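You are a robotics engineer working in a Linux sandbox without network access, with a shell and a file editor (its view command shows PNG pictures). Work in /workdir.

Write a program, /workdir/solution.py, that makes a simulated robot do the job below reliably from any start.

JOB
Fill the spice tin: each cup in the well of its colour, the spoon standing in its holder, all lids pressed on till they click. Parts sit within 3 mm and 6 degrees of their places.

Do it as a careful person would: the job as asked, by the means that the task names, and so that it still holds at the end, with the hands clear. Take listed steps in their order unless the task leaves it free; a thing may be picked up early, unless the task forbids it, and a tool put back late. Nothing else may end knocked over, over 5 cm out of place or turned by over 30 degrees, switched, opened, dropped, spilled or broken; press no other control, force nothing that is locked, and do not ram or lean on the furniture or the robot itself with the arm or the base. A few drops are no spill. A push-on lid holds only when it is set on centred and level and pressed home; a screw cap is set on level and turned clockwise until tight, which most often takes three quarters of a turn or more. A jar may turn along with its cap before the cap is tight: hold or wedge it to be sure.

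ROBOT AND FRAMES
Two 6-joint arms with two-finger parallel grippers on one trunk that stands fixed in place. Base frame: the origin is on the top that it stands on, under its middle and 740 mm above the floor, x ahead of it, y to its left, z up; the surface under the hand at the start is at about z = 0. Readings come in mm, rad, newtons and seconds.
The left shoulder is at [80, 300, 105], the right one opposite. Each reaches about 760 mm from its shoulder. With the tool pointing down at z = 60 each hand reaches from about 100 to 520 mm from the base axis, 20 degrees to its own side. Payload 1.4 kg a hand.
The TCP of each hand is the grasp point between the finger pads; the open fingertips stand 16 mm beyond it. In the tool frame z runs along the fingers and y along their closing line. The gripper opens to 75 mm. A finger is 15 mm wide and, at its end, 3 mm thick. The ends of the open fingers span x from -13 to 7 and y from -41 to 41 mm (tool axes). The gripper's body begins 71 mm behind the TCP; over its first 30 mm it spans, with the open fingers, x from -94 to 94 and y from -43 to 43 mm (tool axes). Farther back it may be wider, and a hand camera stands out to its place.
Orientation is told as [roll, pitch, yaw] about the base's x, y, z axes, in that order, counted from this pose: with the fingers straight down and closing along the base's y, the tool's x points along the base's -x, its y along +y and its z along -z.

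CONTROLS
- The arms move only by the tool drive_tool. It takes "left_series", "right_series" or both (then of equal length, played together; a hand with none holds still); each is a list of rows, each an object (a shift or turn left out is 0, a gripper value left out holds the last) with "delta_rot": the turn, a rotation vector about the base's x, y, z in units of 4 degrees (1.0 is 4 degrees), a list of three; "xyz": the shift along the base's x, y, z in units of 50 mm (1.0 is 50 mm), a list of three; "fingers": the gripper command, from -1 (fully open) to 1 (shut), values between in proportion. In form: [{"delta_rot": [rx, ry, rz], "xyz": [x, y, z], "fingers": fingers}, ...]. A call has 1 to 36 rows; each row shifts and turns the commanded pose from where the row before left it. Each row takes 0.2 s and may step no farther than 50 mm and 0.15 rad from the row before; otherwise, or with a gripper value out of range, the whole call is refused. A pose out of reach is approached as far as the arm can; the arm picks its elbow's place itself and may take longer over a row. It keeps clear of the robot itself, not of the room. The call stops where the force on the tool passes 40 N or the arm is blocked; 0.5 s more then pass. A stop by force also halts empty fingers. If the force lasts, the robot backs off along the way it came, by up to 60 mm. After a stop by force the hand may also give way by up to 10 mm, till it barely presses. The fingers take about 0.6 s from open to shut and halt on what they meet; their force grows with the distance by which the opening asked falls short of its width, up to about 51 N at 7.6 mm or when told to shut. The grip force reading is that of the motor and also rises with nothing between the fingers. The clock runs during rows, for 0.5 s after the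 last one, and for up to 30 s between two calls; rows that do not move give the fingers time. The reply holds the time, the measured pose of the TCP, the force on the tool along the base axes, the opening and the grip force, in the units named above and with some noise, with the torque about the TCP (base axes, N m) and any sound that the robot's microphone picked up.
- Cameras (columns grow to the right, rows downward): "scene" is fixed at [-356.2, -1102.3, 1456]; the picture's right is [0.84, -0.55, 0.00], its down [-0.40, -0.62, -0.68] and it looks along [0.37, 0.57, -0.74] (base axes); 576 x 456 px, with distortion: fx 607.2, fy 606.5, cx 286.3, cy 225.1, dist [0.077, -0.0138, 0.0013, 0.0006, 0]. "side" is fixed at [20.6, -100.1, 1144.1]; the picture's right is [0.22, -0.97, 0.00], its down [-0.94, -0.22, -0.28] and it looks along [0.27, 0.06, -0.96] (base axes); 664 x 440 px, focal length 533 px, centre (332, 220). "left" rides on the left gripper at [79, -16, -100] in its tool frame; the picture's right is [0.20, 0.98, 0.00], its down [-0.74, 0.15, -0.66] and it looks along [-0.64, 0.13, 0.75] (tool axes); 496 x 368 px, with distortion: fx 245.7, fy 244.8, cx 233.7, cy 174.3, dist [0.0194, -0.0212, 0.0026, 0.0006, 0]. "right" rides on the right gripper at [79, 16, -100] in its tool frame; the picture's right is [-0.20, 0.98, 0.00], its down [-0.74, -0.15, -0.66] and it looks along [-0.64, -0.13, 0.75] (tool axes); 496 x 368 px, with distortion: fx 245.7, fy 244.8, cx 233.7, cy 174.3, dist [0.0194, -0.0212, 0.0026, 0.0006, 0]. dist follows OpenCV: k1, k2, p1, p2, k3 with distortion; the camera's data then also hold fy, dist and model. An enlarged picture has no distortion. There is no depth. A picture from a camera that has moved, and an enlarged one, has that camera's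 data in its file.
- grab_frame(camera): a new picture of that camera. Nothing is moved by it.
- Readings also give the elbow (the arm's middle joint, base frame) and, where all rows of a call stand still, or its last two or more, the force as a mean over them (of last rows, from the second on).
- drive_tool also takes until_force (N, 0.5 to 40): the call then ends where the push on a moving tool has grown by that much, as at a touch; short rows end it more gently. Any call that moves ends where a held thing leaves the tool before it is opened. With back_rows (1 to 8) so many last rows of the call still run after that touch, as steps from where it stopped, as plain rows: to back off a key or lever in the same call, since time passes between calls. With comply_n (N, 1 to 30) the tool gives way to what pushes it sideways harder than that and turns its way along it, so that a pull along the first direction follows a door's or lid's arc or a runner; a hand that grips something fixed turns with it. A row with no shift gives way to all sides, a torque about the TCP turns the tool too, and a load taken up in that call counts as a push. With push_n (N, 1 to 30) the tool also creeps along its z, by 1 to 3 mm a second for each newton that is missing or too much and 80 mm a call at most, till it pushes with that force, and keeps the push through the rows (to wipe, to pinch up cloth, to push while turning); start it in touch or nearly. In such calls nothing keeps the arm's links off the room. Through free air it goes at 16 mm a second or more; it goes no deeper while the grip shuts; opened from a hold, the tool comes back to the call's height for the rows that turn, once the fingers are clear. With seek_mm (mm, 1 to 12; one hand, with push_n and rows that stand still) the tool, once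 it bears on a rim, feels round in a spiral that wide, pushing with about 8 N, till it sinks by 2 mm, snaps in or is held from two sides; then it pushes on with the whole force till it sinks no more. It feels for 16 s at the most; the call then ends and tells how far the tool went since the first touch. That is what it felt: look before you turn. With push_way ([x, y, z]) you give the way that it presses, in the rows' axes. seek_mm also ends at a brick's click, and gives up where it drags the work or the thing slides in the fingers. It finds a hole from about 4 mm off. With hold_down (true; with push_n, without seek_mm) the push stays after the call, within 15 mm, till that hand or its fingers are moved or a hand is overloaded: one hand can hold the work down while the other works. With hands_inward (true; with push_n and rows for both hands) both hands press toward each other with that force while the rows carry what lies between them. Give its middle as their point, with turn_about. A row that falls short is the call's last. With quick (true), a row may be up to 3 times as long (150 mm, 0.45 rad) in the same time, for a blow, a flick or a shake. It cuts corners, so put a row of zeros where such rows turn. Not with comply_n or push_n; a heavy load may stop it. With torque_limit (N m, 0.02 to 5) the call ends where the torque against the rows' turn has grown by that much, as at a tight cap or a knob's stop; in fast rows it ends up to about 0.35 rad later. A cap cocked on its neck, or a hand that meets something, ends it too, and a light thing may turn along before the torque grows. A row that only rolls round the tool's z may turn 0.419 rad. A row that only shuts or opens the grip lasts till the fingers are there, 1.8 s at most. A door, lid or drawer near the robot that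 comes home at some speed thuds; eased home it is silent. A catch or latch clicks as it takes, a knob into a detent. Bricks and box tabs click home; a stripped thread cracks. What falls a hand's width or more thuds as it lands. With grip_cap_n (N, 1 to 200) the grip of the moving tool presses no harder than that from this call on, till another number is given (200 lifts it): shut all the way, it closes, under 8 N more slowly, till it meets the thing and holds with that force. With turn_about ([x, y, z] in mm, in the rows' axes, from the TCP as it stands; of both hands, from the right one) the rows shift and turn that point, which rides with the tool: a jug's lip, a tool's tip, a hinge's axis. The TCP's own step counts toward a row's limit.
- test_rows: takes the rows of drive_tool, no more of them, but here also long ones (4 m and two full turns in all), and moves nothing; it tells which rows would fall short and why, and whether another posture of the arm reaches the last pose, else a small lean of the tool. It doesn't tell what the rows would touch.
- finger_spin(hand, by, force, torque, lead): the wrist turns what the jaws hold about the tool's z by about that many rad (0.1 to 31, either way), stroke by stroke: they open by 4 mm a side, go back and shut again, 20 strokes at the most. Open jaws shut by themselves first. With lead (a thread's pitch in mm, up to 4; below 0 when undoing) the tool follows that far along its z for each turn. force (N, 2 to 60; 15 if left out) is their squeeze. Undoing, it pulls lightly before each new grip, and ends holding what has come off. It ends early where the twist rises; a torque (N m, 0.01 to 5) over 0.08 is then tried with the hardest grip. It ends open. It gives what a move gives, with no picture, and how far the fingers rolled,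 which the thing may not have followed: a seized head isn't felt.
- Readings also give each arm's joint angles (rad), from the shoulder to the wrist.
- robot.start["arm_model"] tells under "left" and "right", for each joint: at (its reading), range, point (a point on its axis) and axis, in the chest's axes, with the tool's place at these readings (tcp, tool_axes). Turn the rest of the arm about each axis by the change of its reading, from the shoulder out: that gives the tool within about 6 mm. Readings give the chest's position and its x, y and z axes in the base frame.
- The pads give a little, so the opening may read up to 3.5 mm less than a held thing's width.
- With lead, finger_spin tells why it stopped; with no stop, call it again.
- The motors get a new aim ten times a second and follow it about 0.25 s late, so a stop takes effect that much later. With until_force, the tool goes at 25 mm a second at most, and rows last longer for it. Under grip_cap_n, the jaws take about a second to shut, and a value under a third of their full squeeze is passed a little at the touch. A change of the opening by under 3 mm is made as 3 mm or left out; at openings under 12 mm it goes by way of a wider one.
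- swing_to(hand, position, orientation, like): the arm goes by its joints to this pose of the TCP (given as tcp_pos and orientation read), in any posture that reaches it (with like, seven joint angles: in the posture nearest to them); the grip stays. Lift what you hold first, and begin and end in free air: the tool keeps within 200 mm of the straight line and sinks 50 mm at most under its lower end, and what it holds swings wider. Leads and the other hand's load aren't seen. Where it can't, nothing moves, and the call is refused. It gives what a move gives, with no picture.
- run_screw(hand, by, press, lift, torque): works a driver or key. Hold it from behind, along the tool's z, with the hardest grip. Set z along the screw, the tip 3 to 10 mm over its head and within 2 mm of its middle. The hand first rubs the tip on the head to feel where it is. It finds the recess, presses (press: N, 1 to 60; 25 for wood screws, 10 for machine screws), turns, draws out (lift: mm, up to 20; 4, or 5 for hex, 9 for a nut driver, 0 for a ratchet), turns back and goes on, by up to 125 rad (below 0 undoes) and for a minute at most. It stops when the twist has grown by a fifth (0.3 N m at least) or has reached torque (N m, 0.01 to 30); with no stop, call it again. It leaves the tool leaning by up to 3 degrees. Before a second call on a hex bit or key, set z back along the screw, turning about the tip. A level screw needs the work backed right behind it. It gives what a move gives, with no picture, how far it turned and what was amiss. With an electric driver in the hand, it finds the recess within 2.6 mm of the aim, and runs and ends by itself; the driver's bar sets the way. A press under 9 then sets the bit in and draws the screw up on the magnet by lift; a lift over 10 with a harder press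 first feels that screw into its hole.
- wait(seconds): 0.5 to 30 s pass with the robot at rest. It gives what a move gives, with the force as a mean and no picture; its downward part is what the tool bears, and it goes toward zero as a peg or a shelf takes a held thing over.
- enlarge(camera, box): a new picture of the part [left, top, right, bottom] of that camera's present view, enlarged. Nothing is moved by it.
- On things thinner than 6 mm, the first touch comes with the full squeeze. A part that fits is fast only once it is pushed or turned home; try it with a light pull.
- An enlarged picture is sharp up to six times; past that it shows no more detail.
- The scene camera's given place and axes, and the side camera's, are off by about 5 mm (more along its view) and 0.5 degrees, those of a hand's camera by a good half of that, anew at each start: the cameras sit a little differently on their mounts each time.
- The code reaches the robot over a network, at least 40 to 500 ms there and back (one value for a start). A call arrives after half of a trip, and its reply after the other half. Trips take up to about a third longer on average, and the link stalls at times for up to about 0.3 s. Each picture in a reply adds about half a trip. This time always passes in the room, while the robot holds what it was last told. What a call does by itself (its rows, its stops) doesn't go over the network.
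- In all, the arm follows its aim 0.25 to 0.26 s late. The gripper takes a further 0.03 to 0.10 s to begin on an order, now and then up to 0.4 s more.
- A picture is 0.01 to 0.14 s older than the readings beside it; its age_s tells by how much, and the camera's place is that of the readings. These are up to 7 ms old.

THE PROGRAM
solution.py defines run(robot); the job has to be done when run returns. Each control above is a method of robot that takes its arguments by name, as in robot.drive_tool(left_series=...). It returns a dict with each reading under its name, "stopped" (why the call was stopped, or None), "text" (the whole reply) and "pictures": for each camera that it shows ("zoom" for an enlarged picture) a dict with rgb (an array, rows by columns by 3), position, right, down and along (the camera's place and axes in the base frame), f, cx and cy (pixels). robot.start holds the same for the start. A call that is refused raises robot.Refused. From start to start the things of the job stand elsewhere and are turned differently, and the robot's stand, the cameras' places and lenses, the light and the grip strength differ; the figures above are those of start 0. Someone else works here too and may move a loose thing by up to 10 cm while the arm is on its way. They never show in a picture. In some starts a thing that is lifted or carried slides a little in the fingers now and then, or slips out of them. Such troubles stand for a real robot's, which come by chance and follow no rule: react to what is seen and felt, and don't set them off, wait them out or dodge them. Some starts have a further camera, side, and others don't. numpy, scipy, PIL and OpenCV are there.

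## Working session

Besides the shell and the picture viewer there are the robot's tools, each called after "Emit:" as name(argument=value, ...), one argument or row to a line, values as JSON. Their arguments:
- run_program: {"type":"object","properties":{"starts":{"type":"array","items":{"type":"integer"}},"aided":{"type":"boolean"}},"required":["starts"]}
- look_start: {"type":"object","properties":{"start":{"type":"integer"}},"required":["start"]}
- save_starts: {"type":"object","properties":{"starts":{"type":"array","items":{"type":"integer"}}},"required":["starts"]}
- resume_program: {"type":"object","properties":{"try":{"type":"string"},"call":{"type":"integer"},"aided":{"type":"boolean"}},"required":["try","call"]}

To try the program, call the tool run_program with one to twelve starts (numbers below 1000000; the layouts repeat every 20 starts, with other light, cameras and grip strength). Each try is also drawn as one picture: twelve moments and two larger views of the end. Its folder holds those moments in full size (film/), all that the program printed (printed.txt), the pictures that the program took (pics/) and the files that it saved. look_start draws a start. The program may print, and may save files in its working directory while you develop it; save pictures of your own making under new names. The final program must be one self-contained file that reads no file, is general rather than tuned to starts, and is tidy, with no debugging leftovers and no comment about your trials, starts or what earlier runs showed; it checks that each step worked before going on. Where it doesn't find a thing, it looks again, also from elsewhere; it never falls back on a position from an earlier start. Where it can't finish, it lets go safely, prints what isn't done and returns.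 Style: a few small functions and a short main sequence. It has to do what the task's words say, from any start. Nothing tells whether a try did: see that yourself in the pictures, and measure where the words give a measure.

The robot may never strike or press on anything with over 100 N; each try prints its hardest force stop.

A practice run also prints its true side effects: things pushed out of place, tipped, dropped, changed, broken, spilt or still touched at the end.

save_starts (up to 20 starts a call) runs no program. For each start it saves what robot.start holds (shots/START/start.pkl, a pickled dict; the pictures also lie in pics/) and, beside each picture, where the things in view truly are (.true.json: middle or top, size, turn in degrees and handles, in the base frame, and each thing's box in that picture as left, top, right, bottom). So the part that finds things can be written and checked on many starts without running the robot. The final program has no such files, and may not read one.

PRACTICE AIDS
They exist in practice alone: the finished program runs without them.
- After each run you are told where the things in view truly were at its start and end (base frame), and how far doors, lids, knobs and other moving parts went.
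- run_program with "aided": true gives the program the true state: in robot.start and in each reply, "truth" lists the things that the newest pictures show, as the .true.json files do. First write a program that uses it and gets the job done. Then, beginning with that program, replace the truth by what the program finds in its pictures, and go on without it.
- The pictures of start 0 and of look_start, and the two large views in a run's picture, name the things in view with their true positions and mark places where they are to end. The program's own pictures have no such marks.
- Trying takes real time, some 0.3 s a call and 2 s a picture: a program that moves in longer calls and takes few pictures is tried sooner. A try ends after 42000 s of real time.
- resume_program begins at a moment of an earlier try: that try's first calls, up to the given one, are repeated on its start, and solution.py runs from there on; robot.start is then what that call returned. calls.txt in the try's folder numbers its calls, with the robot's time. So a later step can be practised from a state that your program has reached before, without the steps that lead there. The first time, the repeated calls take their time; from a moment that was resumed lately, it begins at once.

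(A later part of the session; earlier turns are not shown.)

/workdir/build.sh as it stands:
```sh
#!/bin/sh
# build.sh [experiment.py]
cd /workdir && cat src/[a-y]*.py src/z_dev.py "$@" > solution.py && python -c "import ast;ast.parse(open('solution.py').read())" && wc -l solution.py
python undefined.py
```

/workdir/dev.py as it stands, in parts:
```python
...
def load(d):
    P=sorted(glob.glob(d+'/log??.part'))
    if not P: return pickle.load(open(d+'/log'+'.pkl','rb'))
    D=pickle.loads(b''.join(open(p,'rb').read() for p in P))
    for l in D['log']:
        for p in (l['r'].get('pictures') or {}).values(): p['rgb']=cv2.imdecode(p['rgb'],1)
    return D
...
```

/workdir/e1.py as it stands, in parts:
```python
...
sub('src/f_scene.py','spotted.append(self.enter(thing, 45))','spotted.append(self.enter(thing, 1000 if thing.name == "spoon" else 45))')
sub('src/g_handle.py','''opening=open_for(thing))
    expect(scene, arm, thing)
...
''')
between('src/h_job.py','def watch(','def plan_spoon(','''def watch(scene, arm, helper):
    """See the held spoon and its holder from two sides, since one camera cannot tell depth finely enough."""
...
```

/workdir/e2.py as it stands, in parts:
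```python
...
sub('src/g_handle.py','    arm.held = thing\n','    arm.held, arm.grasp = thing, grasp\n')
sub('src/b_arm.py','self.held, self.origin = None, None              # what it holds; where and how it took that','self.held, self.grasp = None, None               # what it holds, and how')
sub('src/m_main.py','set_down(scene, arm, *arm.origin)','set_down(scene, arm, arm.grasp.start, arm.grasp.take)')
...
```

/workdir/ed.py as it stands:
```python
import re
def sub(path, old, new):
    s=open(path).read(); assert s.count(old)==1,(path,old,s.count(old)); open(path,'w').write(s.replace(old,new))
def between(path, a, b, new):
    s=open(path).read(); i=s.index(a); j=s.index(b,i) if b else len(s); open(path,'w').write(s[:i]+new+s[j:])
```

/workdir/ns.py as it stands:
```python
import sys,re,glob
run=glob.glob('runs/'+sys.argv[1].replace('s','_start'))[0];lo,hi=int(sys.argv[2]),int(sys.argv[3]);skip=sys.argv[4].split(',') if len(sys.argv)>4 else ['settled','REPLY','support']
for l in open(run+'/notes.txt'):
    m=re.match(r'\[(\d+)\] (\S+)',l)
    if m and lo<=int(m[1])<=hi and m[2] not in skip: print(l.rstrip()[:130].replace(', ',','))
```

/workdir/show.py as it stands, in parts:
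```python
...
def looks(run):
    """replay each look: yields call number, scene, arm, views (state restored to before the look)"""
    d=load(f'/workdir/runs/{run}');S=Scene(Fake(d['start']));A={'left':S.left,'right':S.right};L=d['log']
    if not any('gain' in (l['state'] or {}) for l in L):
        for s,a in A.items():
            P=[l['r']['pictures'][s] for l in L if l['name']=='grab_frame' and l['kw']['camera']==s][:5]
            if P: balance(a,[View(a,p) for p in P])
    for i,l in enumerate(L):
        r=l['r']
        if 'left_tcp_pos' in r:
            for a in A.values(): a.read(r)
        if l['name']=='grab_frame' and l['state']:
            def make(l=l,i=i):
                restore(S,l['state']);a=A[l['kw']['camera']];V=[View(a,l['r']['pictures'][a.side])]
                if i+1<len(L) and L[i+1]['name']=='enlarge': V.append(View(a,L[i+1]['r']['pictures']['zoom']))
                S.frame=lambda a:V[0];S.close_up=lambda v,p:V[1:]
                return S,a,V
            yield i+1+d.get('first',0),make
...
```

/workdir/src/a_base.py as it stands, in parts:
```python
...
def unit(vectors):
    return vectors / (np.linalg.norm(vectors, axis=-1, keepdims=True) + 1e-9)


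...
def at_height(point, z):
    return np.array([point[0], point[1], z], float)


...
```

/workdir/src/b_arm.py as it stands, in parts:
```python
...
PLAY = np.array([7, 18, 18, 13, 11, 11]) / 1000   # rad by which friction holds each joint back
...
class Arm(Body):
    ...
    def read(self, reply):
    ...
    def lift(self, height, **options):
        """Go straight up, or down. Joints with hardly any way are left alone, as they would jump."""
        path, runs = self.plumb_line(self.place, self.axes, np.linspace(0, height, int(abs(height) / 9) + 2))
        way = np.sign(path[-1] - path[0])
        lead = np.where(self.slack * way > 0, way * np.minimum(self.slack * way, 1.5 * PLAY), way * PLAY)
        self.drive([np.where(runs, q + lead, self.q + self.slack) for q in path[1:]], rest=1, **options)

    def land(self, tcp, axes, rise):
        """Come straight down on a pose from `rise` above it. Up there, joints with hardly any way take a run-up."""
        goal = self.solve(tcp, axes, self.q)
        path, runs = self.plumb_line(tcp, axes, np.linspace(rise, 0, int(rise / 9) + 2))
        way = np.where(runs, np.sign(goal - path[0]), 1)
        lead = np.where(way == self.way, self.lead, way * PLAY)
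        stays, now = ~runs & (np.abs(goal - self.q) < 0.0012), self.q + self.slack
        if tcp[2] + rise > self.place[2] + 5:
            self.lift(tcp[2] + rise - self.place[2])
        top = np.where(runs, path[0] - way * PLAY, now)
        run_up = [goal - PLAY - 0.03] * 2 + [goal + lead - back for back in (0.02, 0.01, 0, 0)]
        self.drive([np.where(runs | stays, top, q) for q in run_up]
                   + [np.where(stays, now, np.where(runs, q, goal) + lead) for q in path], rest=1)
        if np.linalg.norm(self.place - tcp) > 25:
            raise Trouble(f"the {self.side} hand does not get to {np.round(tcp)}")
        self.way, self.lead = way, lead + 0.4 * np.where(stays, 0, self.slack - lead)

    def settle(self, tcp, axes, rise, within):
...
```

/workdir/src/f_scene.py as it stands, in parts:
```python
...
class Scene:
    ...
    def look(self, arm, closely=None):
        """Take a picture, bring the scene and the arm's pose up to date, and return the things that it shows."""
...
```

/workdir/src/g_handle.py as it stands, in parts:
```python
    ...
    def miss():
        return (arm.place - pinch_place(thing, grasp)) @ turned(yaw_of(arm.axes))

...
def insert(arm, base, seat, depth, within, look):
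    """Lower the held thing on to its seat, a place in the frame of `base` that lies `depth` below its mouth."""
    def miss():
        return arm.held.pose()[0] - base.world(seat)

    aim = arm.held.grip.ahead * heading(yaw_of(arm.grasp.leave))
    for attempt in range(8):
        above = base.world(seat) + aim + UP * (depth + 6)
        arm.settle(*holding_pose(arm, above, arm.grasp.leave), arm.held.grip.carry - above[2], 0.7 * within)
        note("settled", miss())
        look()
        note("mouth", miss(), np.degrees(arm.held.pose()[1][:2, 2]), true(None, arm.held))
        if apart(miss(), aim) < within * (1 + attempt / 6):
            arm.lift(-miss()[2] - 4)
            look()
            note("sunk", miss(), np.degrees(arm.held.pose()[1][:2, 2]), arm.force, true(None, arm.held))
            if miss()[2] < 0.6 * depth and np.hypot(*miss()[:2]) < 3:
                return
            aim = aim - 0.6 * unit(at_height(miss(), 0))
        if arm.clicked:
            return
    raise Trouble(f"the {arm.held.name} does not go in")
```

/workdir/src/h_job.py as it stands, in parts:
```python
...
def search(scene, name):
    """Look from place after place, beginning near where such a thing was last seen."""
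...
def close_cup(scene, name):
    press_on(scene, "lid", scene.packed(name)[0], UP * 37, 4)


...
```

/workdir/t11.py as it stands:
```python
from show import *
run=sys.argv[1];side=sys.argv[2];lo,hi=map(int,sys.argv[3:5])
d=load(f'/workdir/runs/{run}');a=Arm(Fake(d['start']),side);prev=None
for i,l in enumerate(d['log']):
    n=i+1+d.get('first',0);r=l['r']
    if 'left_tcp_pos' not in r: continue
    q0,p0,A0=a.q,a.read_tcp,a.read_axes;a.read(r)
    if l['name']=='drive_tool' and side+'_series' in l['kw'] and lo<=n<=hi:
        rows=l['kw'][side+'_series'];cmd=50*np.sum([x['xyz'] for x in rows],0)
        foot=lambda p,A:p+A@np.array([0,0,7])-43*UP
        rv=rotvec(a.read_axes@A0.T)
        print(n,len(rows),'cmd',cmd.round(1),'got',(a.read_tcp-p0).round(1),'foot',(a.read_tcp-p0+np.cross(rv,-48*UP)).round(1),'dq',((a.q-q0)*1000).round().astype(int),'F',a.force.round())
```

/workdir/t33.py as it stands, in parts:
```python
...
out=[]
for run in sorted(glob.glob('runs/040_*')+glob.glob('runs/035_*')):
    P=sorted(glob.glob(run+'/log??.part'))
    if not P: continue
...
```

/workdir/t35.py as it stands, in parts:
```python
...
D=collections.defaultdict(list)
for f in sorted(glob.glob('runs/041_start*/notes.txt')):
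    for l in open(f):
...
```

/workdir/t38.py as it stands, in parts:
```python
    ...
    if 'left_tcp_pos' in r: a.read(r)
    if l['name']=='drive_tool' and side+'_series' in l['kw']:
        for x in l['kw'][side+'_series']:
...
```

```bash
cd /workdir && cat > t39.py <<'E'
# sinks: commanded lateral part, believed slack before, est vs true z
from show import *
import re
out=[]
for run in sorted(glob.glob('runs/041_*')+glob.glob('runs/043_*')+glob.glob('runs/040_*')):
    P=sorted(glob.glob(run+'/log??.part'))
    if not P: continue
    d=pickle.loads(b''.join(open(p,'rb').read() for p in P));L=d['log'];name='spoon';mouth=None
    for n in open(run+'/notes.txt'):
        c=int(re.match(r'\[(\d+)',n)[1])
        if '] fetch ' in n: name=n.split(' fetch ')[1].split(' [')[0]
        if '] mouth' in n: mouth=n;cm=c
        if '] sunk' in n:
            k=max(i for i in range(cm,c) if L[i]['name']=='drive_tool');side='left' if 'left_series' in L[k]['kw'] else 'right'
            cmd=50*np.sum([x['xyz'] for x in L[k]['kw'][side+'_series']],0)
            st=[L[i]['state'] for i in range(cm-4,cm) if L[i]['state']][0]
            arr=lambda s:[json.loads(x) for x in re.findall(r'\[.*?\]',s)]
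            z=lambda s:float(re.search(r' z([\d.]+)',s)[1]) if 'TRUE' in s else np.nan
            p0=[L[i]['r'][side+'_tcp_pos'] for i in range(k-5,k) if side+'_tcp_pos' in L[i]['r']][-1]
            out.append(dict(run=run[5:].replace('_start','s'),c=c,name=name,cmd=cmd,slack=st['arms'][side][4]*1000,mouth=arr(mouth)[1],sunk=arr(n)[1],tz0=z(mouth),tz=z(n),got=np.array(L[k]['r'][side+'_tcp_pos'])-p0,p0=np.array(p0),t0=arr(mouth)[-1],t1=arr(n)[-1],F=arr(n)[3]))
    del d,L
pickle.dump(out,open('/tmp/sinks.pkl','wb'))
E
python t39.py; cat > t40.py <<'E'
import pickle,numpy as np
np.set_printoptions(precision=1,suppress=True,linewidth=160)
O=[o for o in pickle.load(open('/tmp/sinks.pkl','rb')) if o['run']!='043s208']
for kind,sel in(('cup',lambda o:o['name'] not in('lid','big lid','spoon')),('lid',lambda o:o['name']=='lid'),('big',lambda o:o['name']=='big lid'),('spoon',lambda o:o['name']=='spoon')):
    o=[x for x in O if sel(x)];print(kind,len(o))
    print('  cmd lateral',np.percentile([np.hypot(*x['cmd'][:2]) for x in o],[50,90,98,100]))
    print('  |slack| 2/50/90/98',*np.percentile([np.abs(x['slack']) for x in o],[2,50,90,98],axis=0).round().astype(int))
    for tz in sorted({x['tz'] for x in o if x['tz']==x['tz']}):
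        e=[x['sunk'][2] for x in o if x['tz']==tz];print('  true z',tz,len(e),'est',np.percentile(e,[0,5,50,95,100]))
E
python t40.py
```

```text
cup 154
  cmd lateral [0.5 1.9 2.8 3. ]
  |slack| 2/50/90/98 [0 3 7 9 2 1] [ 4 15 17 17  8  8] [ 8 26 25 24 13 14] [11 37 28 26 15 16]
  true z 4.0 151 est [-0.9 -0.6  0.2  0.8  1.2]
  true z 5.0 3 est [0.6 0.6 1.  1.  1. ]
lid 188
  cmd lateral [0.4 1.3 4.9 6.4]
  |slack| 2/50/90/98 [0 4 4 5 3 2] [ 5 15 21 16  9 10] [ 9 35 33 26 13 15] [11 42 44 40 15 19]
  true z 40.0 10 est [0.4 0.4 0.9 1.9 1.9]
  true z 41.0 98 est [0.2 0.5 1.2 2.3 2.6]
  true z 42.0 51 est [0.5 0.6 1.2 3.2 3.4]
  true z 43.0 11 est [2.7 2.9 3.7 4.  4. ]
  true z 44.0 4 est [3.6 3.6 3.8 4.6 4.7]
  true z 45.0 3 est [4.1 4.2 5.4 5.4 5.4]
  true z 46.0 2 est [5.2 5.2 5.2 5.3 5.3]
  true z 48.0 1 est [12.2 12.2 12.2 12.2 12.2]
  true z 49.0 6 est [ 9.5 10.2 12.4 13.3 13.5]
  true z 50.0 2 est [ 8.6  8.7 10.  11.3 11.4]
big 21
  cmd lateral [0.2 0.5 1.6 2.2]
  |slack| 2/50/90/98 [ 1  5 11  7  1  1] [ 6 26 16 17  5  9] [ 9 36 23 21 11 14] [10 41 28 26 12 15]
spoon 26
  cmd lateral [0.6 1.6 2.2 2.5]
  |slack| 2/50/90/98 [2 8 5 7 2 2] [ 4 18 19 21  8  7] [ 6 33 33 31 12 11] [ 9 42 33 33 15 12]
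  true z 19.0 3 est [-4.5 -4.4 -3.5 -3.3 -3.3]
  true z 20.0 3 est [-4.2 -4.1 -3.  -1.4 -1.2]
  true z 21.0 4 est [-3.8 -3.4 -1.2 -1.  -1. ]
  true z 22.0 5 est [-1.7 -1.5 -0.4  1.6  2. ]
  true z 23.0 7 est [0.1 0.1 0.4 1.8 2. ]
  true z 24.0 1 est [1.9 1.9 1.9 1.9 1.9]
  true z 28.0 1 est [4.4 4.4 4.4 4.4 4.4]
  true z 29.0 2 est [4.1 4.1 4.3 4.6 4.6]
```

```bash
cd /workdir && cat >> t40.py <<'E'
print()
for x in sorted([x for x in O if x['name']=='lid' and 2.2<x['sunk'][2]<7],key=lambda x:x['sunk'][2]):
    n=[l for l in open('runs/%s/notes.txt'%x['run'].replace('s','_start')) if l.startswith('[%d] sunk'%x['c'])][0]
    print(x['run'],n.strip().replace(', ',',')[:110],'cmd',x['cmd'][:2])
E
python t40.py | sed -n '/^$/,$p'; python t11.py 043_start208 right 1088 1099 | cut -c1-160
```

```text
040s122 [861] sunk [-1.0,-0.1,2.3] [-1.0,-0.5] [-0.2,-0.8,7.0] TRUE [-50.1,-30.8] z41 t2 cmd [-0.5 -0.2]
040s124 [670] sunk [-1.8,-0.1,2.3] [0.5,-0.2] [0.6,-0.7,8.0] TRUE [-52.6,-31.1] z41 t3 cmd [-0.4  0. ]
040s127 [841] sunk [-1.8,-0.9,2.3] [0.8,0.6] [2.0,2.5,10.5] TRUE [0.0,62.0] z41 t3 cmd [-0.3 -0.3]
041s136 [711] sunk [-0.9,-0.4,2.4] [1.3,-0.0] [0.5,0.8,5.2] TRUE [0.1,-62.0] z41 t2 cmd [-0.6 -0.3]
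040s124 [661] sunk [-2.2,-0.6,2.6] [0.6,-0.0] [-0.7,-0.2,9.7] TRUE [-52.6,-32.1] z41 t3 cmd [-0.4  0. ]
041s133 [438] sunk [-1.0,-0.3,2.6] [-1.5,-0.0] [1.1,-1.0,8.4] TRUE [-1.2,-0.8] z41 t2 cmd [-0.8 -0.3]
040s122 [723] sunk [-0.7,-1.8,2.7] [-0.1,-0.1] [3.0,2.6,3.7] TRUE [52.7,28.3] z43 t3 cmd [0. 0.]
041s145 [666] sunk [-3.2,-0.9,3.0] [0.0,0.9] [1.4,-1.2,10.6] TRUE [-55.9,-32.0] z43 t3 cmd [-0.4 -0.1]
040s127 [810] sunk [-1.5,-1.8,3.1] [0.4,-0.3] [1.0,0.3,8.9] TRUE [-2.0,59.0] z42 t4 cmd [-0.3 -0.3]
040s124 [786] sunk [-2.5,-0.6,3.2] [-0.0,0.2] [1.7,-0.9,9.0] TRUE [-54.5,32.0] z43 t3 cmd [-0.4 -0.1]
040s124 [795] sunk [-2.1,-0.2,3.2] [0.5,-0.3] [0.3,0.2,10.0] TRUE [-54.5,32.0] z42 t3 cmd [-0.3 -0.1]
040s127 [834] sunk [-3.0,-1.3,3.3] [0.6,0.2] [2.1,1.2,11.0] TRUE [-4.0,60.0] z42 t4 cmd [-4.  -3.9]
040s124 [767] sunk [-2.1,-0.1,3.4] [-0.1,-0.3] [1.2,0.3,6.7] TRUE [-53.5,31.9] z43 t3 cmd [-0.3 -0.1]
041s132 [569] sunk [-3.1,-0.7,3.4] [0.1,0.5] [1.5,0.3,9.7] TRUE [49.7,30.3] z42 t3 cmd [-0.5 -0.2]
040s121 [493] sunk [-2.8,-0.3,3.5] [0.2,0.2] [1.3,0.4,10.4] TRUE [49.0,32.0] z43 t3 cmd [-1.5 -0.6]
040s124 [520] sunk [-2.6,-0.9,3.6] [-0.8,0.5] [1.8,0.2,9.1] TRUE [50.5,29.1] z44 t2 cmd [-0.4 -0.1]
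040s122 [619] sunk [-2.0,-1.8,3.7] [-0.1,-0.1] [1.8,1.0,7.3] TRUE [-0.3,-2.0] z44 t2 cmd [-0.3 -0.2]
040s127 [534] sunk [-1.8,-2.0,3.7] [-0.5,-0.6] [1.8,1.8,9.4] TRUE [-2.0,-3.0] z43 t3 cmd [-0.3 -0.3]
040s127 [675] sunk [-2.5,-0.8,3.7] [-0.6,0.2] [1.8,0.1,8.6] TRUE [-3.0,-61.0] z43 t4 cmd [-0.3 -0.2]
040s131 [507] sunk [-2.1,-1.4,3.8] [-0.4,-0.1] [2.5,0.9,8.3] TRUE [-2.8,-1.5] z43 t3 cmd [-0.3 -0.2]
040s127 [825] sunk [-2.9,-2.3,3.9] [-0.1,0.2] [2.3,1.7,11.2] TRUE [-4.0,59.0] z43 t4 cmd [-4.5 -4.5]
040s129 [544] sunk [-2.9,-0.5,3.9] [-0.1,0.0] [1.1,-0.1,9.4] TRUE [-4.0,0.1] z44 t2 cmd [-2.1 -0.3]
040s120 [841] sunk [-1.8,-2.6,4.0] [-0.6,-1.0] [1.9,1.5,11.3] TRUE [-53.7,28.8] z43 t3 cmd [-0.8 -0.7]
040s130 [425] sunk [-2.7,1.1,4.0] [0.4,-0.4] [0.7,-0.2,11.0] TRUE [-2.1,-60.0] z43 t3 cmd [-0.4  0.1]
040s128 [630] sunk [-2.3,-1.5,4.1] [-0.6,-0.5] [3.9,1.9,3.1] TRUE [50.5,30.1] z45 t1 cmd [0.1 0.1]
041s133 [449] sunk [1.9,-0.3,4.7] [-4.3,-0.0] [0.8,0.1,10.6] TRUE [4.8,-1.9] z44 t2 cmd [-0.6 -0.2]
040s131 [836] sunk [-2.4,-0.2,5.2] [-0.3,-0.9] [3.6,1.8,3.4] TRUE [5.0,64.6] z46 t1 cmd [1.  0.7]
040s131 [901] sunk [-2.8,-0.5,5.3] [-1.3,0.1] [3.0,1.4,3.5] TRUE [14.7,67.1] z46 t1 cmd [-1.1 -0.7]
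040s131 [829] sunk [0.4,1.1,5.4] [-0.5,-0.2] [3.7,2.1,2.8] TRUE [5.0,64.6] z45 t2 cmd [0.6 0.4]
040s131 [859] sunk [-2.8,-0.0,5.4] [-0.6,-0.1] [3.5,2.4,1.6] TRUE [10.6,67.5] z45 t2 cmd [0.6 0.4]
1089 3 cmd [ 6.8  4.2 -7.5] got [ 5.9  3.7 -5.6] foot [ 7.   4.4 -5.6] dq [  1  -1  28 -54   2   0] F [4. 2. 2.]
1092 5 cmd [ 6.3  3.9 20.1] got [ 8.8  5.1 35.3] foot [10.   5.8 35.3] dq [   0   44 -213  138    0    0] F [-3. -4. -2.]
1093 2 cmd [0. 0. 0.] got [-0.5 -0.3 -0.1] foot [-0.6 -0.3 -0.1] dq [0 0 1 2 0 0] F [-4. -2. -1.]
1094 16 cmd [-306.4  -47.5    9.4] got [-303.7  -39.5    5.2] foot [-302.9  -41.1    5.2] dq [ 552 -998 1236 -225   21  -44] F [2. 1. 0.]
1096 17 cmd [ -10.8  -12.2 -106.7] got [-15.1 -17.  -87.9] foot [-17.8 -19.9 -87.9] dq [   7   57  306 -284  -21   13] F [-2. -4. 20.]
1097 4 cmd [0 0 0] got [ 3.1  0.8 -0.3] foot [ 3.7  1.1 -0.3] dq [ -3  -2   3 -12   8  -6] F [-2.  1.  0.]
1098 4 cmd [0 0 0] got [-0.8  0.   0.2] foot [-0.9  0.   0.2] dq [ 2 -1  0  2 -1  2] F [ 2. -0.  0.]
1099 10 cmd [ 0.5  0.9 82.3] got [ 0.3 -2.4 73.1] foot [ 0.3 -2.4 73.1] dq [  -6  -75 -241  316   -2   -7] F [ 1. -0. -1.]
```

```bash
cd /workdir && cat > t41.py <<'E'
import pickle,numpy as np
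np.set_printoptions(precision=1,suppress=True,linewidth=160)
O=[o for o in pickle.load(open('/tmp/sinks.pkl','rb')) if o['name']=='lid' and not (o['run']=='043s208' and o['c']>780) and not (o['run']=='040s131' and o['c']>800)]
for o in O:
    v=o['p0'][:2]-[60,-300];o['r']=np.hypot(*v);o['u']=v/o['r']
for lo,hi in((0,280),(280,320),(320,360),(360,400),(400,440),(440,500)):
    o=[x for x in O if lo<=x['r']<hi]
    f=lambda k:np.array([np.array(x[k])[:2]@x['u'] for x in o]);ok=np.array([x['sunk'][2]<3 for x in o])
    print(lo,len(o),'ok',ok.sum(),'cmd',np.percentile(f('cmd'),[10,50,90]),'got',np.percentile(f('got'),[10,50,90]),'mouth ok',np.percentile(f('mouth')[ok],[10,50,90]),'sunk ok',np.percentile(f('sunk')[ok],[10,50,90]),'bad mouth',f('mouth')[~ok],'bad got',f('got')[~ok])
E
python t41.py
```

```text
0 24 ok 19 cmd [-0.5 -0.4 -0.3] got [-1.7 -0.5  0.3] mouth ok [-0.7  0.4  0.8] sunk ok [-1.4 -0.5 -0.1] bad mouth [-1.  -0.5  0.1 -0.2  0.4] bad got [-0.4 -1.6 -1.7 -1.6 -2.2]
280 28 ok 26 cmd [-0.7 -0.4 -0.4] got [-1.2 -0.1  1. ] mouth ok [-0.1  0.6  1.3] sunk ok [-0.9 -0.4  0.3] bad mouth [0.5 2. ] bad got [-2.   3.5]
320 42 ok 38 cmd [-1.2 -0.4 -0.2] got [-1.6 -0.4  0.3] mouth ok [0.  0.5 1.4] sunk ok [-1.  -0.5  0.1] bad mouth [-0.3 -0.4  0.7  0.2] bad got [-2.4 -1.9 -2.2 -2.4]
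360 39 ok 33 cmd [-1.3 -0.5 -0.2] got [-2.  -0.3  1. ] mouth ok [-0.2  0.6  1.3] sunk ok [-0.9 -0.3  0.1] bad mouth [ 0.3  0.5 -0.7  0.3 -0.3 -0.4] bad got [-2.7 -2.1 -1.1 -3.  -2.8 -1. ]
400 27 ok 26 cmd [-0.5 -0.3  0.1] got [-1.  -0.4  0.8] mouth ok [-0.2  0.6  1.1] sunk ok [-1.  -0.4  0.3] bad mouth [0.9] bad got [-1.3]
440 25 ok 18 cmd [-0.4  0.1  1.6] got [-1.1  0.2  1.6] mouth ok [-0.2  0.8  1.2] sunk ok [-1.1 -0.4  0.1] bad mouth [-0.3  2.3  1.7  3.5  1.7  1.   1.3] bad got [-1.6  0.4  0.6 -0.9  1.8  3.5  3. ]
```

```bash
cd /workdir && python - <<'E'
from ed import sub
sub('src/b_arm.py','''        self.way, self.lead = way, lead + 0.4 * np.where(stays, 0, self.slack - lead)
''','''        wanted = lead + 0.4 * np.where(stays, 0, self.slack - lead)
        self.way, self.lead = way, way * np.clip(way * wanted, PLAY / 4, 2 * PLAY)
        self.slack += self.lead - wanted            # what friction cannot explain is a drift of the command
''')
sub('src/b_arm.py','1.5 * PLAY), way * PLAY)','2.5 * PLAY), way * PLAY)')
sub('src/g_handle.py','''            arm.lift(-miss()[2] - 4)
            look()
''','''            arm.lift(-miss()[2] - 4)
            skid = unit(at_height(miss(), 0))
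            look()
''')
sub('src/g_handle.py','if miss()[2] < 0.6 * depth and np.hypot','if miss()[2] < 0.6 * depth + attempt / 10 and np.hypot')
sub('src/g_handle.py','aim = aim - 0.6 * unit(at_height(miss(), 0))','aim = aim - 0.6 * skid')
sub('src/h_job.py','UP * 37, 4)','UP * 37, 5)')
E
grep -n "def unit" -A3 src/a_base.py; ./build.sh x5.py; df -h /workdir | tail -1
```

```text
30:def unit(vectors):
31-    return vectors / (np.linalg.norm(vectors, axis=-1, keepdims=True) + 1e-9)
32-
33-
1573 solution.py
/dev/vda        252G   17G   65G  21% /
```

Emit:
run_program(
  starts=[208,248,229,222,151,153,154,156],
  aided=true,
)

```text
start 208: the program ran to its end; ended at 1521 s after 885 calls; force stops 1, the hardest at 40 N; side effects: none; picture: runs/044_start208/film.png
truly, at the start (base frame, mm): round spice tin middle [406.0, -83.0, 25.0], turned -88.0 degrees; little brass spoon middle [449.0, 377.0, 30.0], turned -88.0 degrees; mustard cup middle [252.0, 93.0, 25.0], turned -88.0 degrees; masoor cup middle [248.0, 185.0, 25.0], turned -88.0 degrees; turmeric cup middle [245.0, 277.0, 25.0], turned -88.0 degrees; fennel cup middle [241.0, 369.0, 25.0], turned -88.0 degrees; cumin cup middle [356.0, 97.0, 25.0], turned -88.0 degrees; chilli cup middle [352.0, 189.0, 25.0], turned -88.0 degrees; urad cup middle [348.0, 281.0, 25.0], turned -88.0 degrees; clear cup lid middle [345.0, 373.0, 16.0], turned -88.0 degrees; clear cup lid middle [460.0, 102.0, 16.0], turned -88.0 degrees; clear cup lid middle [456.0, 193.0, 16.0], turned -88.0 degrees; clear cup lid middle [452.0, 285.0, 16.0], turned -88.0 degrees; clear cup lid middle [246.0, -291.0, 16.0], turned -90.0 degrees; clear cup lid middle [350.0, -292.0, 16.0], turned -90.0 degrees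; clear cup lid middle [454.0, -293.0, 16.0], turned -90.0 degrees
truly, at the end (base frame, mm): round spice tin middle [409.0, -84.0, 25.0], turned -89.0 degrees; little brass spoon middle [490.0, -83.0, 38.0], turned -36.0 degrees; mustard cup middle [463.0, -52.0, 25.0], turned -96.0 degrees; masoor cup middle [357.0, -53.0, 25.0], turned 136.0 degrees; turmeric cup middle [410.0, -84.0, 25.0], turned -144.0 degrees; fennel cup middle [409.0, -22.0, 25.0], turned -151.0 degrees; cumin cup middle [356.0, -116.0, 25.0], turned -127.0 degrees; chilli cup middle [409.0, -145.0, 25.0], turned -134.0 degrees; urad cup middle [463.0, -115.0, 25.0], turned 134.0 degrees; clear cup lid middle [463.0, -52.0, 53.0], turned 175.0 degrees; clear cup lid middle [410.0, -84.0, 53.0], turned -168.0 degrees; clear cup lid middle [463.0, -115.0, 53.0], turned 174.0 degrees; clear cup lid middle [409.0, -145.0, 53.0], turned 160.0 degrees; clear cup lid middle [357.0, -53.0, 53.0], turned -39.0 degrees; clear cup lid middle [356.0, -116.0, 53.0], turned -58.0 degrees; clear cup lid middle [409.0, -22.0, 53.0], turned -55.0 degrees
[116] TROUBLE the turmeric cup: the turmeric is not where it was
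[608] TROUBLE the lid of the mustard cup: stopped in row 1 (left hand): the force on the tool passed its limit at 40 N (the readings are from after th
[885] END []

start 248: the program ran to its end; ended at 1513 s after 835 calls; force stops 0; side effects: none; picture: runs/044_start248/film.png
truly, at the start (base frame, mm): round spice tin middle [406.0, -83.0, 25.0], turned -88.0 degrees; little brass spoon middle [449.0, 377.0, 30.0], turned -88.0 degrees; mustard cup middle [252.0, 93.0, 25.0], turned -88.0 degrees; masoor cup middle [248.0, 185.0, 25.0], turned -88.0 degrees; turmeric cup middle [245.0, 277.0, 25.0], turned -88.0 degrees; fennel cup middle [241.0, 369.0, 25.0], turned -88.0 degrees; cumin cup middle [356.0, 97.0, 25.0], turned -88.0 degrees; chilli cup middle [352.0, 189.0, 25.0], turned -88.0 degrees; urad cup middle [348.0, 281.0, 25.0], turned -88.0 degrees; clear cup lid middle [345.0, 373.0, 16.0], turned -88.0 degrees; clear cup lid middle [460.0, 102.0, 16.0], turned -88.0 degrees; clear cup lid middle [456.0, 193.0, 16.0], turned -88.0 degrees; clear cup lid middle [452.0, 285.0, 16.0], turned -88.0 degrees; clear cup lid middle [246.0, -291.0, 16.0], turned -90.0 degrees; clear cup lid middle [350.0, -292.0, 16.0], turned -90.0 degrees; clear cup lid middle [454.0, -293.0, 16.0], turned -90.0 degrees
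truly, at the end (base frame, mm): round spice tin middle [408.0, -83.0, 25.0], turned -89.0 degrees; little brass spoon middle [489.0, -81.0, 38.0], turned -36.0 degrees; mustard cup middle [460.0, -51.0, 25.0], turned -102.0 degrees; masoor cup middle [354.0, -55.0, 25.0], turned 135.0 degrees; turmeric cup middle [408.0, -84.0, 25.0], turned 164.0 degrees; fennel cup middle [407.0, -22.0, 25.0], turned -154.0 degrees; cumin cup middle [356.0, -115.0, 25.0], turned -128.0 degrees; chilli cup middle [409.0, -145.0, 25.0], turned -140.0 degrees; urad cup middle [461.0, -113.0, 25.0], turned 139.0 degrees; clear cup lid middle [354.0, -55.0, 53.0], turned 160.0 degrees; clear cup lid middle [460.0, -51.0, 53.0], turned -167.0 degrees; clear cup lid middle [409.0, -145.0, 53.0], turned 169.0 degrees; clear cup lid middle [356.0, -115.0, 53.0], turned 168.0 degrees; clear cup lid middle [407.0, -22.0, 53.0], turned -48.0 degrees; clear cup lid middle [408.0, -84.0, 53.0], turned -59.0 degrees; clear cup lid middle [461.0, -113.0, 53.0], turned -66.0 degrees
[256] TROUBLE the chilli cup: stopped in row 10 (left hand): the held thing left the tool; the commanded pose is now the measured one
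[725] TROUBLE the lid of the fennel cup: stopped in row 14 (left hand): the held thing left the tool; the commanded pose is now the measured one
[835] END []

start 229: the program ran to its end; ended at 1508 s after 785 calls; force stops 0; side effects: none; picture: runs/044_start229/film.png
truly, at the start (base frame, mm): round spice tin middle [404.0, -248.0, 25.0], turned -88.0 degrees; little brass spoon middle [464.0, 210.0, 30.0], turned -92.0 degrees; mustard cup middle [243.0, -56.0, 25.0], turned -92.0 degrees; masoor cup middle [247.0, 36.0, 25.0], turned -92.0 degrees; turmeric cup middle [251.0, 127.0, 25.0], turned -92.0 degrees; fennel cup middle [255.0, 219.0, 25.0], turned -92.0 degrees; cumin cup middle [347.0, -61.0, 25.0], turned -92.0 degrees; chilli cup middle [351.0, 31.0, 25.0], turned -92.0 degrees; urad cup middle [355.0, 123.0, 25.0], turned -92.0 degrees; clear cup lid middle [359.0, 215.0, 16.0], turned -92.0 degrees; clear cup lid middle [451.0, -65.0, 16.0], turned -92.0 degrees; clear cup lid middle [455.0, 27.0, 16.0], turned -92.0 degrees; clear cup lid middle [459.0, 118.0, 16.0], turned -92.0 degrees; clear cup lid middle [260.0, -425.0, 16.0], turned -90.0 degrees; clear cup lid middle [364.0, -425.0, 16.0], turned -90.0 degrees; clear cup lid middle [468.0, -425.0, 16.0], turned -90.0 degrees
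truly, at the end (base frame, mm): round spice tin middle [405.0, -248.0, 25.0], turned -88.0 degrees; little brass spoon middle [485.0, -246.0, 38.0], turned -172.0 degrees; mustard cup middle [457.0, -216.0, 25.0], turned -97.0 degrees; masoor cup middle [351.0, -218.0, 25.0], turned -178.0 degrees; turmeric cup middle [405.0, -249.0, 25.0], turned -149.0 degrees; fennel cup middle [403.0, -186.0, 25.0], turned -90.0 degrees; cumin cup middle [352.0, -280.0, 25.0], turned -121.0 degrees; chilli cup middle [406.0, -309.0, 25.0], turned -70.0 degrees; urad cup middle [458.0, -277.0, 25.0], turned -171.0 degrees; clear cup lid middle [403.0, -186.0, 53.0], turned -172.0 degrees; clear cup lid middle [457.0, -216.0, 53.0], turned -110.0 degrees; clear cup lid middle [406.0, -309.0, 53.0], turned -171.0 degrees; clear cup lid middle [352.0, -280.0, 53.0], turned 180.0 degrees; clear cup lid middle [351.0, -218.0, 53.0], turned -45.0 degrees; clear cup lid middle [405.0, -249.0, 53.0], turned -60.0 degrees; clear cup lid middle [458.0, -277.0, 53.0], turned -70.0 degrees
[785] END []

start 222: the program ran to its end; ended at 1332 s after 875 calls; force stops 0; side effects: none; picture: runs/044_start222/film.png
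truly, at the start (base frame, mm): round spice tin middle [393.0, -106.0, 25.0], turned -80.0 degrees; little brass spoon middle [450.0, 373.0, 30.0], turned -88.0 degrees; mustard cup middle [252.0, 90.0, 25.0], turned -88.0 degrees; masoor cup middle [248.0, 182.0, 25.0], turned -88.0 degrees; turmeric cup middle [245.0, 274.0, 25.0], turned -88.0 degrees; fennel cup middle [241.0, 366.0, 25.0], turned -88.0 degrees; cumin cup middle [356.0, 94.0, 25.0], turned -88.0 degrees; chilli cup middle [352.0, 186.0, 25.0], turned -88.0 degrees; urad cup middle [349.0, 278.0, 25.0], turned -88.0 degrees; clear cup lid middle [345.0, 369.0, 16.0], turned -88.0 degrees; clear cup lid middle [460.0, 98.0, 16.0], turned -88.0 degrees; clear cup lid middle [456.0, 189.0, 16.0], turned -88.0 degrees; clear cup lid middle [453.0, 281.0, 16.0], turned -88.0 degrees; clear cup lid middle [247.0, -294.0, 16.0], turned -92.0 degrees; clear cup lid middle [351.0, -297.0, 16.0], turned -92.0 degrees; clear cup lid middle [455.0, -300.0, 16.0], turned -92.0 degrees
truly, at the end (base frame, mm): round spice tin middle [394.0, -105.0, 25.0], turned -80.0 degrees; little brass spoon middle [474.0, -91.0, 38.0], turned -29.0 degrees; mustard cup middle [442.0, -65.0, 25.0], turned -96.0 degrees; masoor cup middle [337.0, -85.0, 25.0], turned 144.0 degrees; turmeric cup middle [393.0, -105.0, 25.0], turned 165.0 degrees; fennel cup middle [384.0, -46.0, 25.0], turned -144.0 degrees; cumin cup middle [347.0, -145.0, 25.0], turned 107.0 degrees; chilli cup middle [404.0, -166.0, 25.0], turned -135.0 degrees; urad cup middle [452.0, -127.0, 25.0], turned 140.0 degrees; clear cup lid middle [384.0, -46.0, 53.0], turned 160.0 degrees; clear cup lid middle [442.0, -65.0, 53.0], turned -166.0 degrees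; clear cup lid middle [404.0, -166.0, 53.0], turned 171.0 degrees; clear cup lid middle [347.0, -145.0, 53.0], turned 163.0 degrees; clear cup lid middle [337.0, -85.0, 53.0], turned -42.0 degrees; clear cup lid middle [393.0, -105.0, 53.0], turned -63.0 degrees; clear cup lid middle [452.0, -127.0, 53.0], turned -69.0 degrees
[339] TROUBLE the cumin cup: the cumin is not to be seen
[875] END []

start 151: the program ran to its end; ended at 1478 s after 822 calls; force stops 0; side effects: none; picture: runs/044_start151/film.png
truly, at the start (base frame, mm): round spice tin middle [400.0, -115.0, 25.0], turned -98.0 degrees; little brass spoon middle [451.0, 371.0, 30.0], turned -88.0 degrees; mustard cup middle [252.0, 89.0, 25.0], turned -88.0 degrees; masoor cup middle [249.0, 181.0, 25.0], turned -88.0 degrees; turmeric cup middle [246.0, 273.0, 25.0], turned -88.0 degrees; fennel cup middle [243.0, 365.0, 25.0], turned -88.0 degrees; cumin cup middle [355.0, 92.0, 25.0], turned -88.0 degrees; chilli cup middle [353.0, 184.0, 25.0], turned -88.0 degrees; urad cup middle [350.0, 276.0, 25.0], turned -88.0 degrees; clear cup lid middle [347.0, 368.0, 16.0], turned -88.0 degrees; clear cup lid middle [459.0, 95.0, 16.0], turned -88.0 degrees; clear cup lid middle [457.0, 187.0, 16.0], turned -88.0 degrees; clear cup lid middle [454.0, 279.0, 16.0], turned -88.0 degrees; clear cup lid middle [239.0, -297.0, 16.0], turned -90.0 degrees; clear cup lid middle [343.0, -297.0, 16.0], turned -90.0 degrees; clear cup lid middle [447.0, -297.0, 16.0], turned -90.0 degrees
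truly, at the end (base frame, mm): round spice tin middle [401.0, -115.0, 25.0], turned -98.0 degrees; little brass spoon middle [483.0, -125.0, 38.0], turned -40.0 degrees; mustard cup middle [459.0, -92.0, 25.0], turned -112.0 degrees; masoor cup middle [354.0, -78.0, 25.0], turned 125.0 degrees; turmeric cup middle [401.0, -115.0, 25.0], turned 163.0 degrees; fennel cup middle [411.0, -55.0, 25.0], turned -151.0 degrees; cumin cup middle [345.0, -138.0, 25.0], turned -131.0 degrees; chilli cup middle [393.0, -177.0, 25.0], turned -144.0 degrees; urad cup middle [450.0, -153.0, 25.0], turned 128.0 degrees; clear cup lid middle [411.0, -55.0, 53.0], turned 156.0 degrees; clear cup lid middle [459.0, -92.0, 53.0], turned -170.0 degrees; clear cup lid middle [393.0, -177.0, 53.0], turned 169.0 degrees; clear cup lid middle [345.0, -138.0, 53.0], turned 169.0 degrees; clear cup lid middle [354.0, -78.0, 53.0], turned -44.0 degrees; clear cup lid middle [401.0, -115.0, 53.0], turned -69.0 degrees; clear cup lid middle [450.0, -153.0, 53.0], turned -70.0 degrees
[822] END []

start 153: the program ran to its end; ended at 1195 s after 785 calls; force stops 0; side effects: none; picture: runs/044_start153/film.png
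truly, at the start (base frame, mm): round spice tin middle [359.0, -201.0, 25.0], turned -79.0 degrees; little brass spoon middle [456.0, 272.0, 30.0], turned -90.0 degrees; mustard cup middle [245.0, -3.0, 25.0], turned -90.0 degrees; masoor cup middle [246.0, 89.0, 25.0], turned -90.0 degrees; turmeric cup middle [247.0, 181.0, 25.0], turned -90.0 degrees; fennel cup middle [248.0, 273.0, 25.0], turned -90.0 degrees; cumin cup middle [349.0, -4.0, 25.0], turned -90.0 degrees; chilli cup middle [350.0, 88.0, 25.0], turned -90.0 degrees; urad cup middle [351.0, 180.0, 25.0], turned -90.0 degrees; clear cup lid middle [352.0, 272.0, 16.0], turned -90.0 degrees; clear cup lid middle [454.0, 88.0, 16.0], turned -90.0 degrees; clear cup lid middle [455.0, 180.0, 16.0], turned -90.0 degrees; clear cup lid middle [241.0, -400.0, 16.0], turned -87.0 degrees; clear cup lid middle [345.0, -395.0, 16.0], turned -87.0 degrees; clear cup lid middle [449.0, -389.0, 16.0], turned -87.0 degrees; big window lid middle [352.0, -569.0, 30.0], turned -87.0 degrees
truly, at the end (base frame, mm): round spice tin middle [360.0, -201.0, 25.0], turned -80.0 degrees; little brass spoon middle [440.0, -186.0, 38.0], turned -30.0 degrees; mustard cup middle [407.0, -161.0, 25.0], turned -90.0 degrees; masoor cup middle [303.0, -180.0, 25.0], turned -172.0 degrees; turmeric cup middle [360.0, -202.0, 25.0], turned -83.0 degrees; fennel cup middle [350.0, -141.0, 25.0], turned -95.0 degrees; cumin cup middle [313.0, -241.0, 25.0], turned -117.0 degrees; chilli cup middle [371.0, -261.0, 25.0], turned -61.0 degrees; urad cup middle [417.0, -221.0, 25.0], turned -112.0 degrees; clear cup lid middle [350.0, -141.0, 53.0], turned -172.0 degrees; clear cup lid middle [407.0, -161.0, 53.0], turned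 -107.0 degrees; clear cup lid middle [371.0, -261.0, 53.0], turned -173.0 degrees; clear cup lid middle [313.0, -241.0, 53.0], turned -180.0 degrees; clear cup lid middle [303.0, -180.0, 53.0], turned -29.0 degrees; clear cup lid middle [360.0, -202.0, 53.0], turned -49.0 degrees; clear cup lid middle [417.0, -221.0, 53.0], turned -61.0 degrees
[785] END []

start 154: the program ran to its end; ended at 1596 s after 983 calls; force stops 0; side effects: none; picture: runs/044_start154/film.png
truly, at the start (base frame, mm): round spice tin middle [385.0, -101.0, 25.0], turned -89.0 degrees; mustard cup middle [240.0, 97.0, 25.0], turned -92.0 degrees; masoor cup middle [242.0, 189.0, 25.0], turned -92.0 degrees; turmeric cup middle [245.0, 281.0, 25.0], turned -92.0 degrees; fennel cup middle [248.0, 373.0, 25.0], turned -92.0 degrees; cumin cup middle [344.0, 94.0, 25.0], turned -92.0 degrees; chilli cup middle [346.0, 186.0, 25.0], turned -92.0 degrees; urad cup middle [349.0, 278.0, 25.0], turned -92.0 degrees; clear cup lid middle [352.0, 370.0, 16.0], turned -92.0 degrees; clear cup lid middle [448.0, 91.0, 16.0], turned -92.0 degrees; clear cup lid middle [450.0, 183.0, 16.0], turned -92.0 degrees; clear cup lid middle [453.0, 275.0, 16.0], turned -92.0 degrees; clear cup lid middle [246.0, -290.0, 16.0], turned -88.0 degrees; clear cup lid middle [350.0, -285.0, 16.0], turned -88.0 degrees; clear cup lid middle [454.0, -281.0, 16.0], turned -88.0 degrees; big window lid middle [355.0, -460.0, 30.0], turned -88.0 degrees
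truly, at the end (base frame, mm): round spice tin middle [387.0, -101.0, 25.0], turned -90.0 degrees; little brass spoon middle [468.0, -100.0, 38.0], turned -31.0 degrees; mustard cup middle [440.0, -69.0, 25.0], turned -108.0 degrees; masoor cup middle [335.0, -71.0, 25.0], turned 135.0 degrees; turmeric cup middle [386.0, -102.0, 25.0], turned 159.0 degrees; fennel cup middle [387.0, -40.0, 25.0], turned -143.0 degrees; cumin cup middle [333.0, -132.0, 25.0], turned -172.0 degrees; chilli cup middle [387.0, -163.0, 25.0], turned -133.0 degrees; urad cup middle [441.0, -132.0, 25.0], turned 34.0 degrees; clear cup lid middle [387.0, -40.0, 53.0], turned 160.0 degrees; clear cup lid middle [440.0, -69.0, 53.0], turned -166.0 degrees; clear cup lid middle [387.0, -163.0, 53.0], turned 173.0 degrees; clear cup lid middle [333.0, -132.0, 53.0], turned 168.0 degrees; clear cup lid middle [335.0, -71.0, 53.0], turned -44.0 degrees; clear cup lid middle [386.0, -102.0, 53.0], turned -60.0 degrees; clear cup lid middle [441.0, -132.0, 53.0], turned -66.0 degrees
[206] TROUBLE the urad cup: the urad is not to be seen
[983] END []

start 156: the program ran to its end; ended at 1335 s after 852 calls; force stops 0; side effects: none; picture: runs/044_start156/film.png
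truly, at the start (base frame, mm): round spice tin middle [402.0, -98.0, 25.0], turned -90.0 degrees; little brass spoon middle [442.0, 372.0, 30.0], turned -88.0 degrees; mustard cup middle [245.0, 88.0, 25.0], turned -88.0 degrees; masoor cup middle [242.0, 180.0, 25.0], turned -88.0 degrees; turmeric cup middle [238.0, 272.0, 25.0], turned -88.0 degrees; fennel cup middle [234.0, 364.0, 25.0], turned -88.0 degrees; cumin cup middle [349.0, 92.0, 25.0], turned -88.0 degrees; chilli cup middle [346.0, 184.0, 25.0], turned -88.0 degrees; urad cup middle [342.0, 276.0, 25.0], turned -88.0 degrees; clear cup lid middle [338.0, 368.0, 16.0], turned -88.0 degrees; clear cup lid middle [453.0, 96.0, 16.0], turned -88.0 degrees; clear cup lid middle [449.0, 188.0, 16.0], turned -88.0 degrees; clear cup lid middle [446.0, 280.0, 16.0], turned -88.0 degrees; clear cup lid middle [239.0, -269.0, 16.0], turned -91.0 degrees; clear cup lid middle [343.0, -271.0, 16.0], turned -91.0 degrees; clear cup lid middle [447.0, -273.0, 16.0], turned -91.0 degrees
truly, at the end (base frame, mm): round spice tin middle [403.0, -98.0, 25.0], turned -90.0 degrees; little brass spoon middle [486.0, -99.0, 38.0], turned -38.0 degrees; mustard cup middle [456.0, -68.0, 25.0], turned -102.0 degrees; masoor cup middle [350.0, -68.0, 25.0], turned 135.0 degrees; turmeric cup middle [403.0, -98.0, 25.0], turned 165.0 degrees; fennel cup middle [404.0, -38.0, 25.0], turned -147.0 degrees; cumin cup middle [349.0, -128.0, 25.0], turned -129.0 degrees; chilli cup middle [402.0, -159.0, 25.0], turned -134.0 degrees; urad cup middle [455.0, -129.0, 25.0], turned 133.0 degrees; clear cup lid middle [350.0, -68.0, 53.0], turned 158.0 degrees; clear cup lid middle [402.0, -159.0, 53.0], turned -176.0 degrees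; clear cup lid middle [349.0, -128.0, 53.0], turned -180.0 degrees; clear cup lid middle [404.0, -38.0, 53.0], turned 173.0 degrees; clear cup lid middle [403.0, -98.0, 53.0], turned -66.0 degrees; clear cup lid middle [455.0, -129.0, 53.0], turned -75.0 degrees; clear cup lid middle [456.0, -68.0, 53.0], turned -65.0 degrees
[852] END []
```

```bash
cd /workdir; python ns.py 044s208 585 620; python t11.py 044_start208 left 600 612 | cut -c1-160; python stats.py 044 | head -14
```

```text
[585] sunk [-0.6,-0.7,2.0] [-0.5,0.4] [5.2,1.5,2.9] TRUE [53.5,-31.9] z41 t3
[588] press 10 [1.6,0.7,10.2] [459.1,-111.4,66.0]
[589] press 16 [1.2,1.7,16.3] [458.8,-111.1,63.8]
[591] DONE the lid of the urad cup
[591] relay lid [457.0,300.4,4.0] [180.0,-40.0,0.0] 10 left
[595] hover lid [-1.8,2.1,-0.0] 10 [2.3,17.9,0.1]
[598] over lid [0.1,-0.8,9.6] -0.8
[599] down [0.4,-1.0,0.4]
[602] gripped 11.3 [-0.1,0.6,1.4] [-0.5,-0.4,0.1]
[604] lifted [0.1,0.7,1.6] [-0.4,-0.7,0.1]
[608] TROUBLE the lid of the mustard cup: stopped in row 1 (left hand): the force on the tool passed its limit at 40 N (the readin
[611] relay lid [349.5,382.6,4.0] [260.0,-40.0,0.0] 10 left
[614] hover lid [-2.3,12.5,-0.0] 10 [2.3,17.9,0.6]
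[617] over lid [-4.9,0.3,8.5] 0.1
600 4 cmd [0 0 0] got [ 0.3  0.  -0.1] foot [ 0.4  0.1 -0.1] dq [ 1  0  0 -1  4  3] F [-1.  1.  3.]
603 10 cmd [  5.5  -0.2 100.1] got [ 1.4  0.5 75.1] foot [ 1.7  0.4 75.1] dq [  -1  -35 -249  278    0   -1] F [ 0. -0. -2.]
605 18 cmd [-276.  -342.4  -10.2] got [-276.4 -342.1    4.8] foot [-277.  -339.2    4.8] dq [1231  -28   20   50   34  -18] F [-1.  4. -2.]
607 17 cmd [ -2.1   6.6 -99.9] got [ -1.    5.  -77.3] foot [ -2.9   4.8 -77.3] dq [ -18   23  276 -291  -41  -10] F [ 0.  1. 12.]
608 4 cmd [0 0 0] got [ 3.3  0.  -1.7] foot [ 3.9 -0.2 -1.7] dq [ -3  -1   8 -15  11  -2] F [-0. -0.  0.]
609 4 cmd [0 0 0] got [-0.3  0.   0.1] foot [-0.4 -0.   0.1] dq [ 0  0  0  0 -2  0] F [-0.  0.  0.]
610 9 cmd [-1.   3.1 74.9] got [-0.4  4.8 61.1] foot [-0.8  5.9 61.1] dq [  -3  -33 -198  254   -1   -4] F [ 0.  0. -2.]
612 18 cmd [169.6 415.7  -0.5] got [164.7 412.4  10.7] foot [163.2 409.8  10.7] dq [-1498  -301   336   -34   -57     9] F [-2. -1. -1.]
click big [('10', 1), ('16', 5), ('22', 2)]
click lid [('10', 39), ('16', 9), ('22', 8)]
mouth big [(1, 1), (2, 7)]
mouth cup [(1, 5), (2, 47), (3, 3), (4, 1)]
mouth lid [(1, 15), (2, 37), (3, 4)]
mouth spoon [(1, 4), (2, 3), (3, 1)]
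over [(1, 113), (2, 73), (3, 7), (4, 2), (5, 1)]
sunk big [(1, 8)]
sunk cup [(1, 56)]
sunk lid [(1, 54), (2, 2)]
sunk spoon [(1, 7), (2, 1)]
down_-z med -0.1 [(1.2, '044s222[169]'), (1.5, '044s208[128]'), (2.5, '044s229[170]')]
down_y med 0.7 [(2.3, '044s153[703]'), (2.3, '044s222[760]'), (2.4, '044s156[183]')]
down_z med 0.1 [(3.3, '044s222[563]'), (3.4, '044s153[526]'), (4.8, '044s154[267]')]
```

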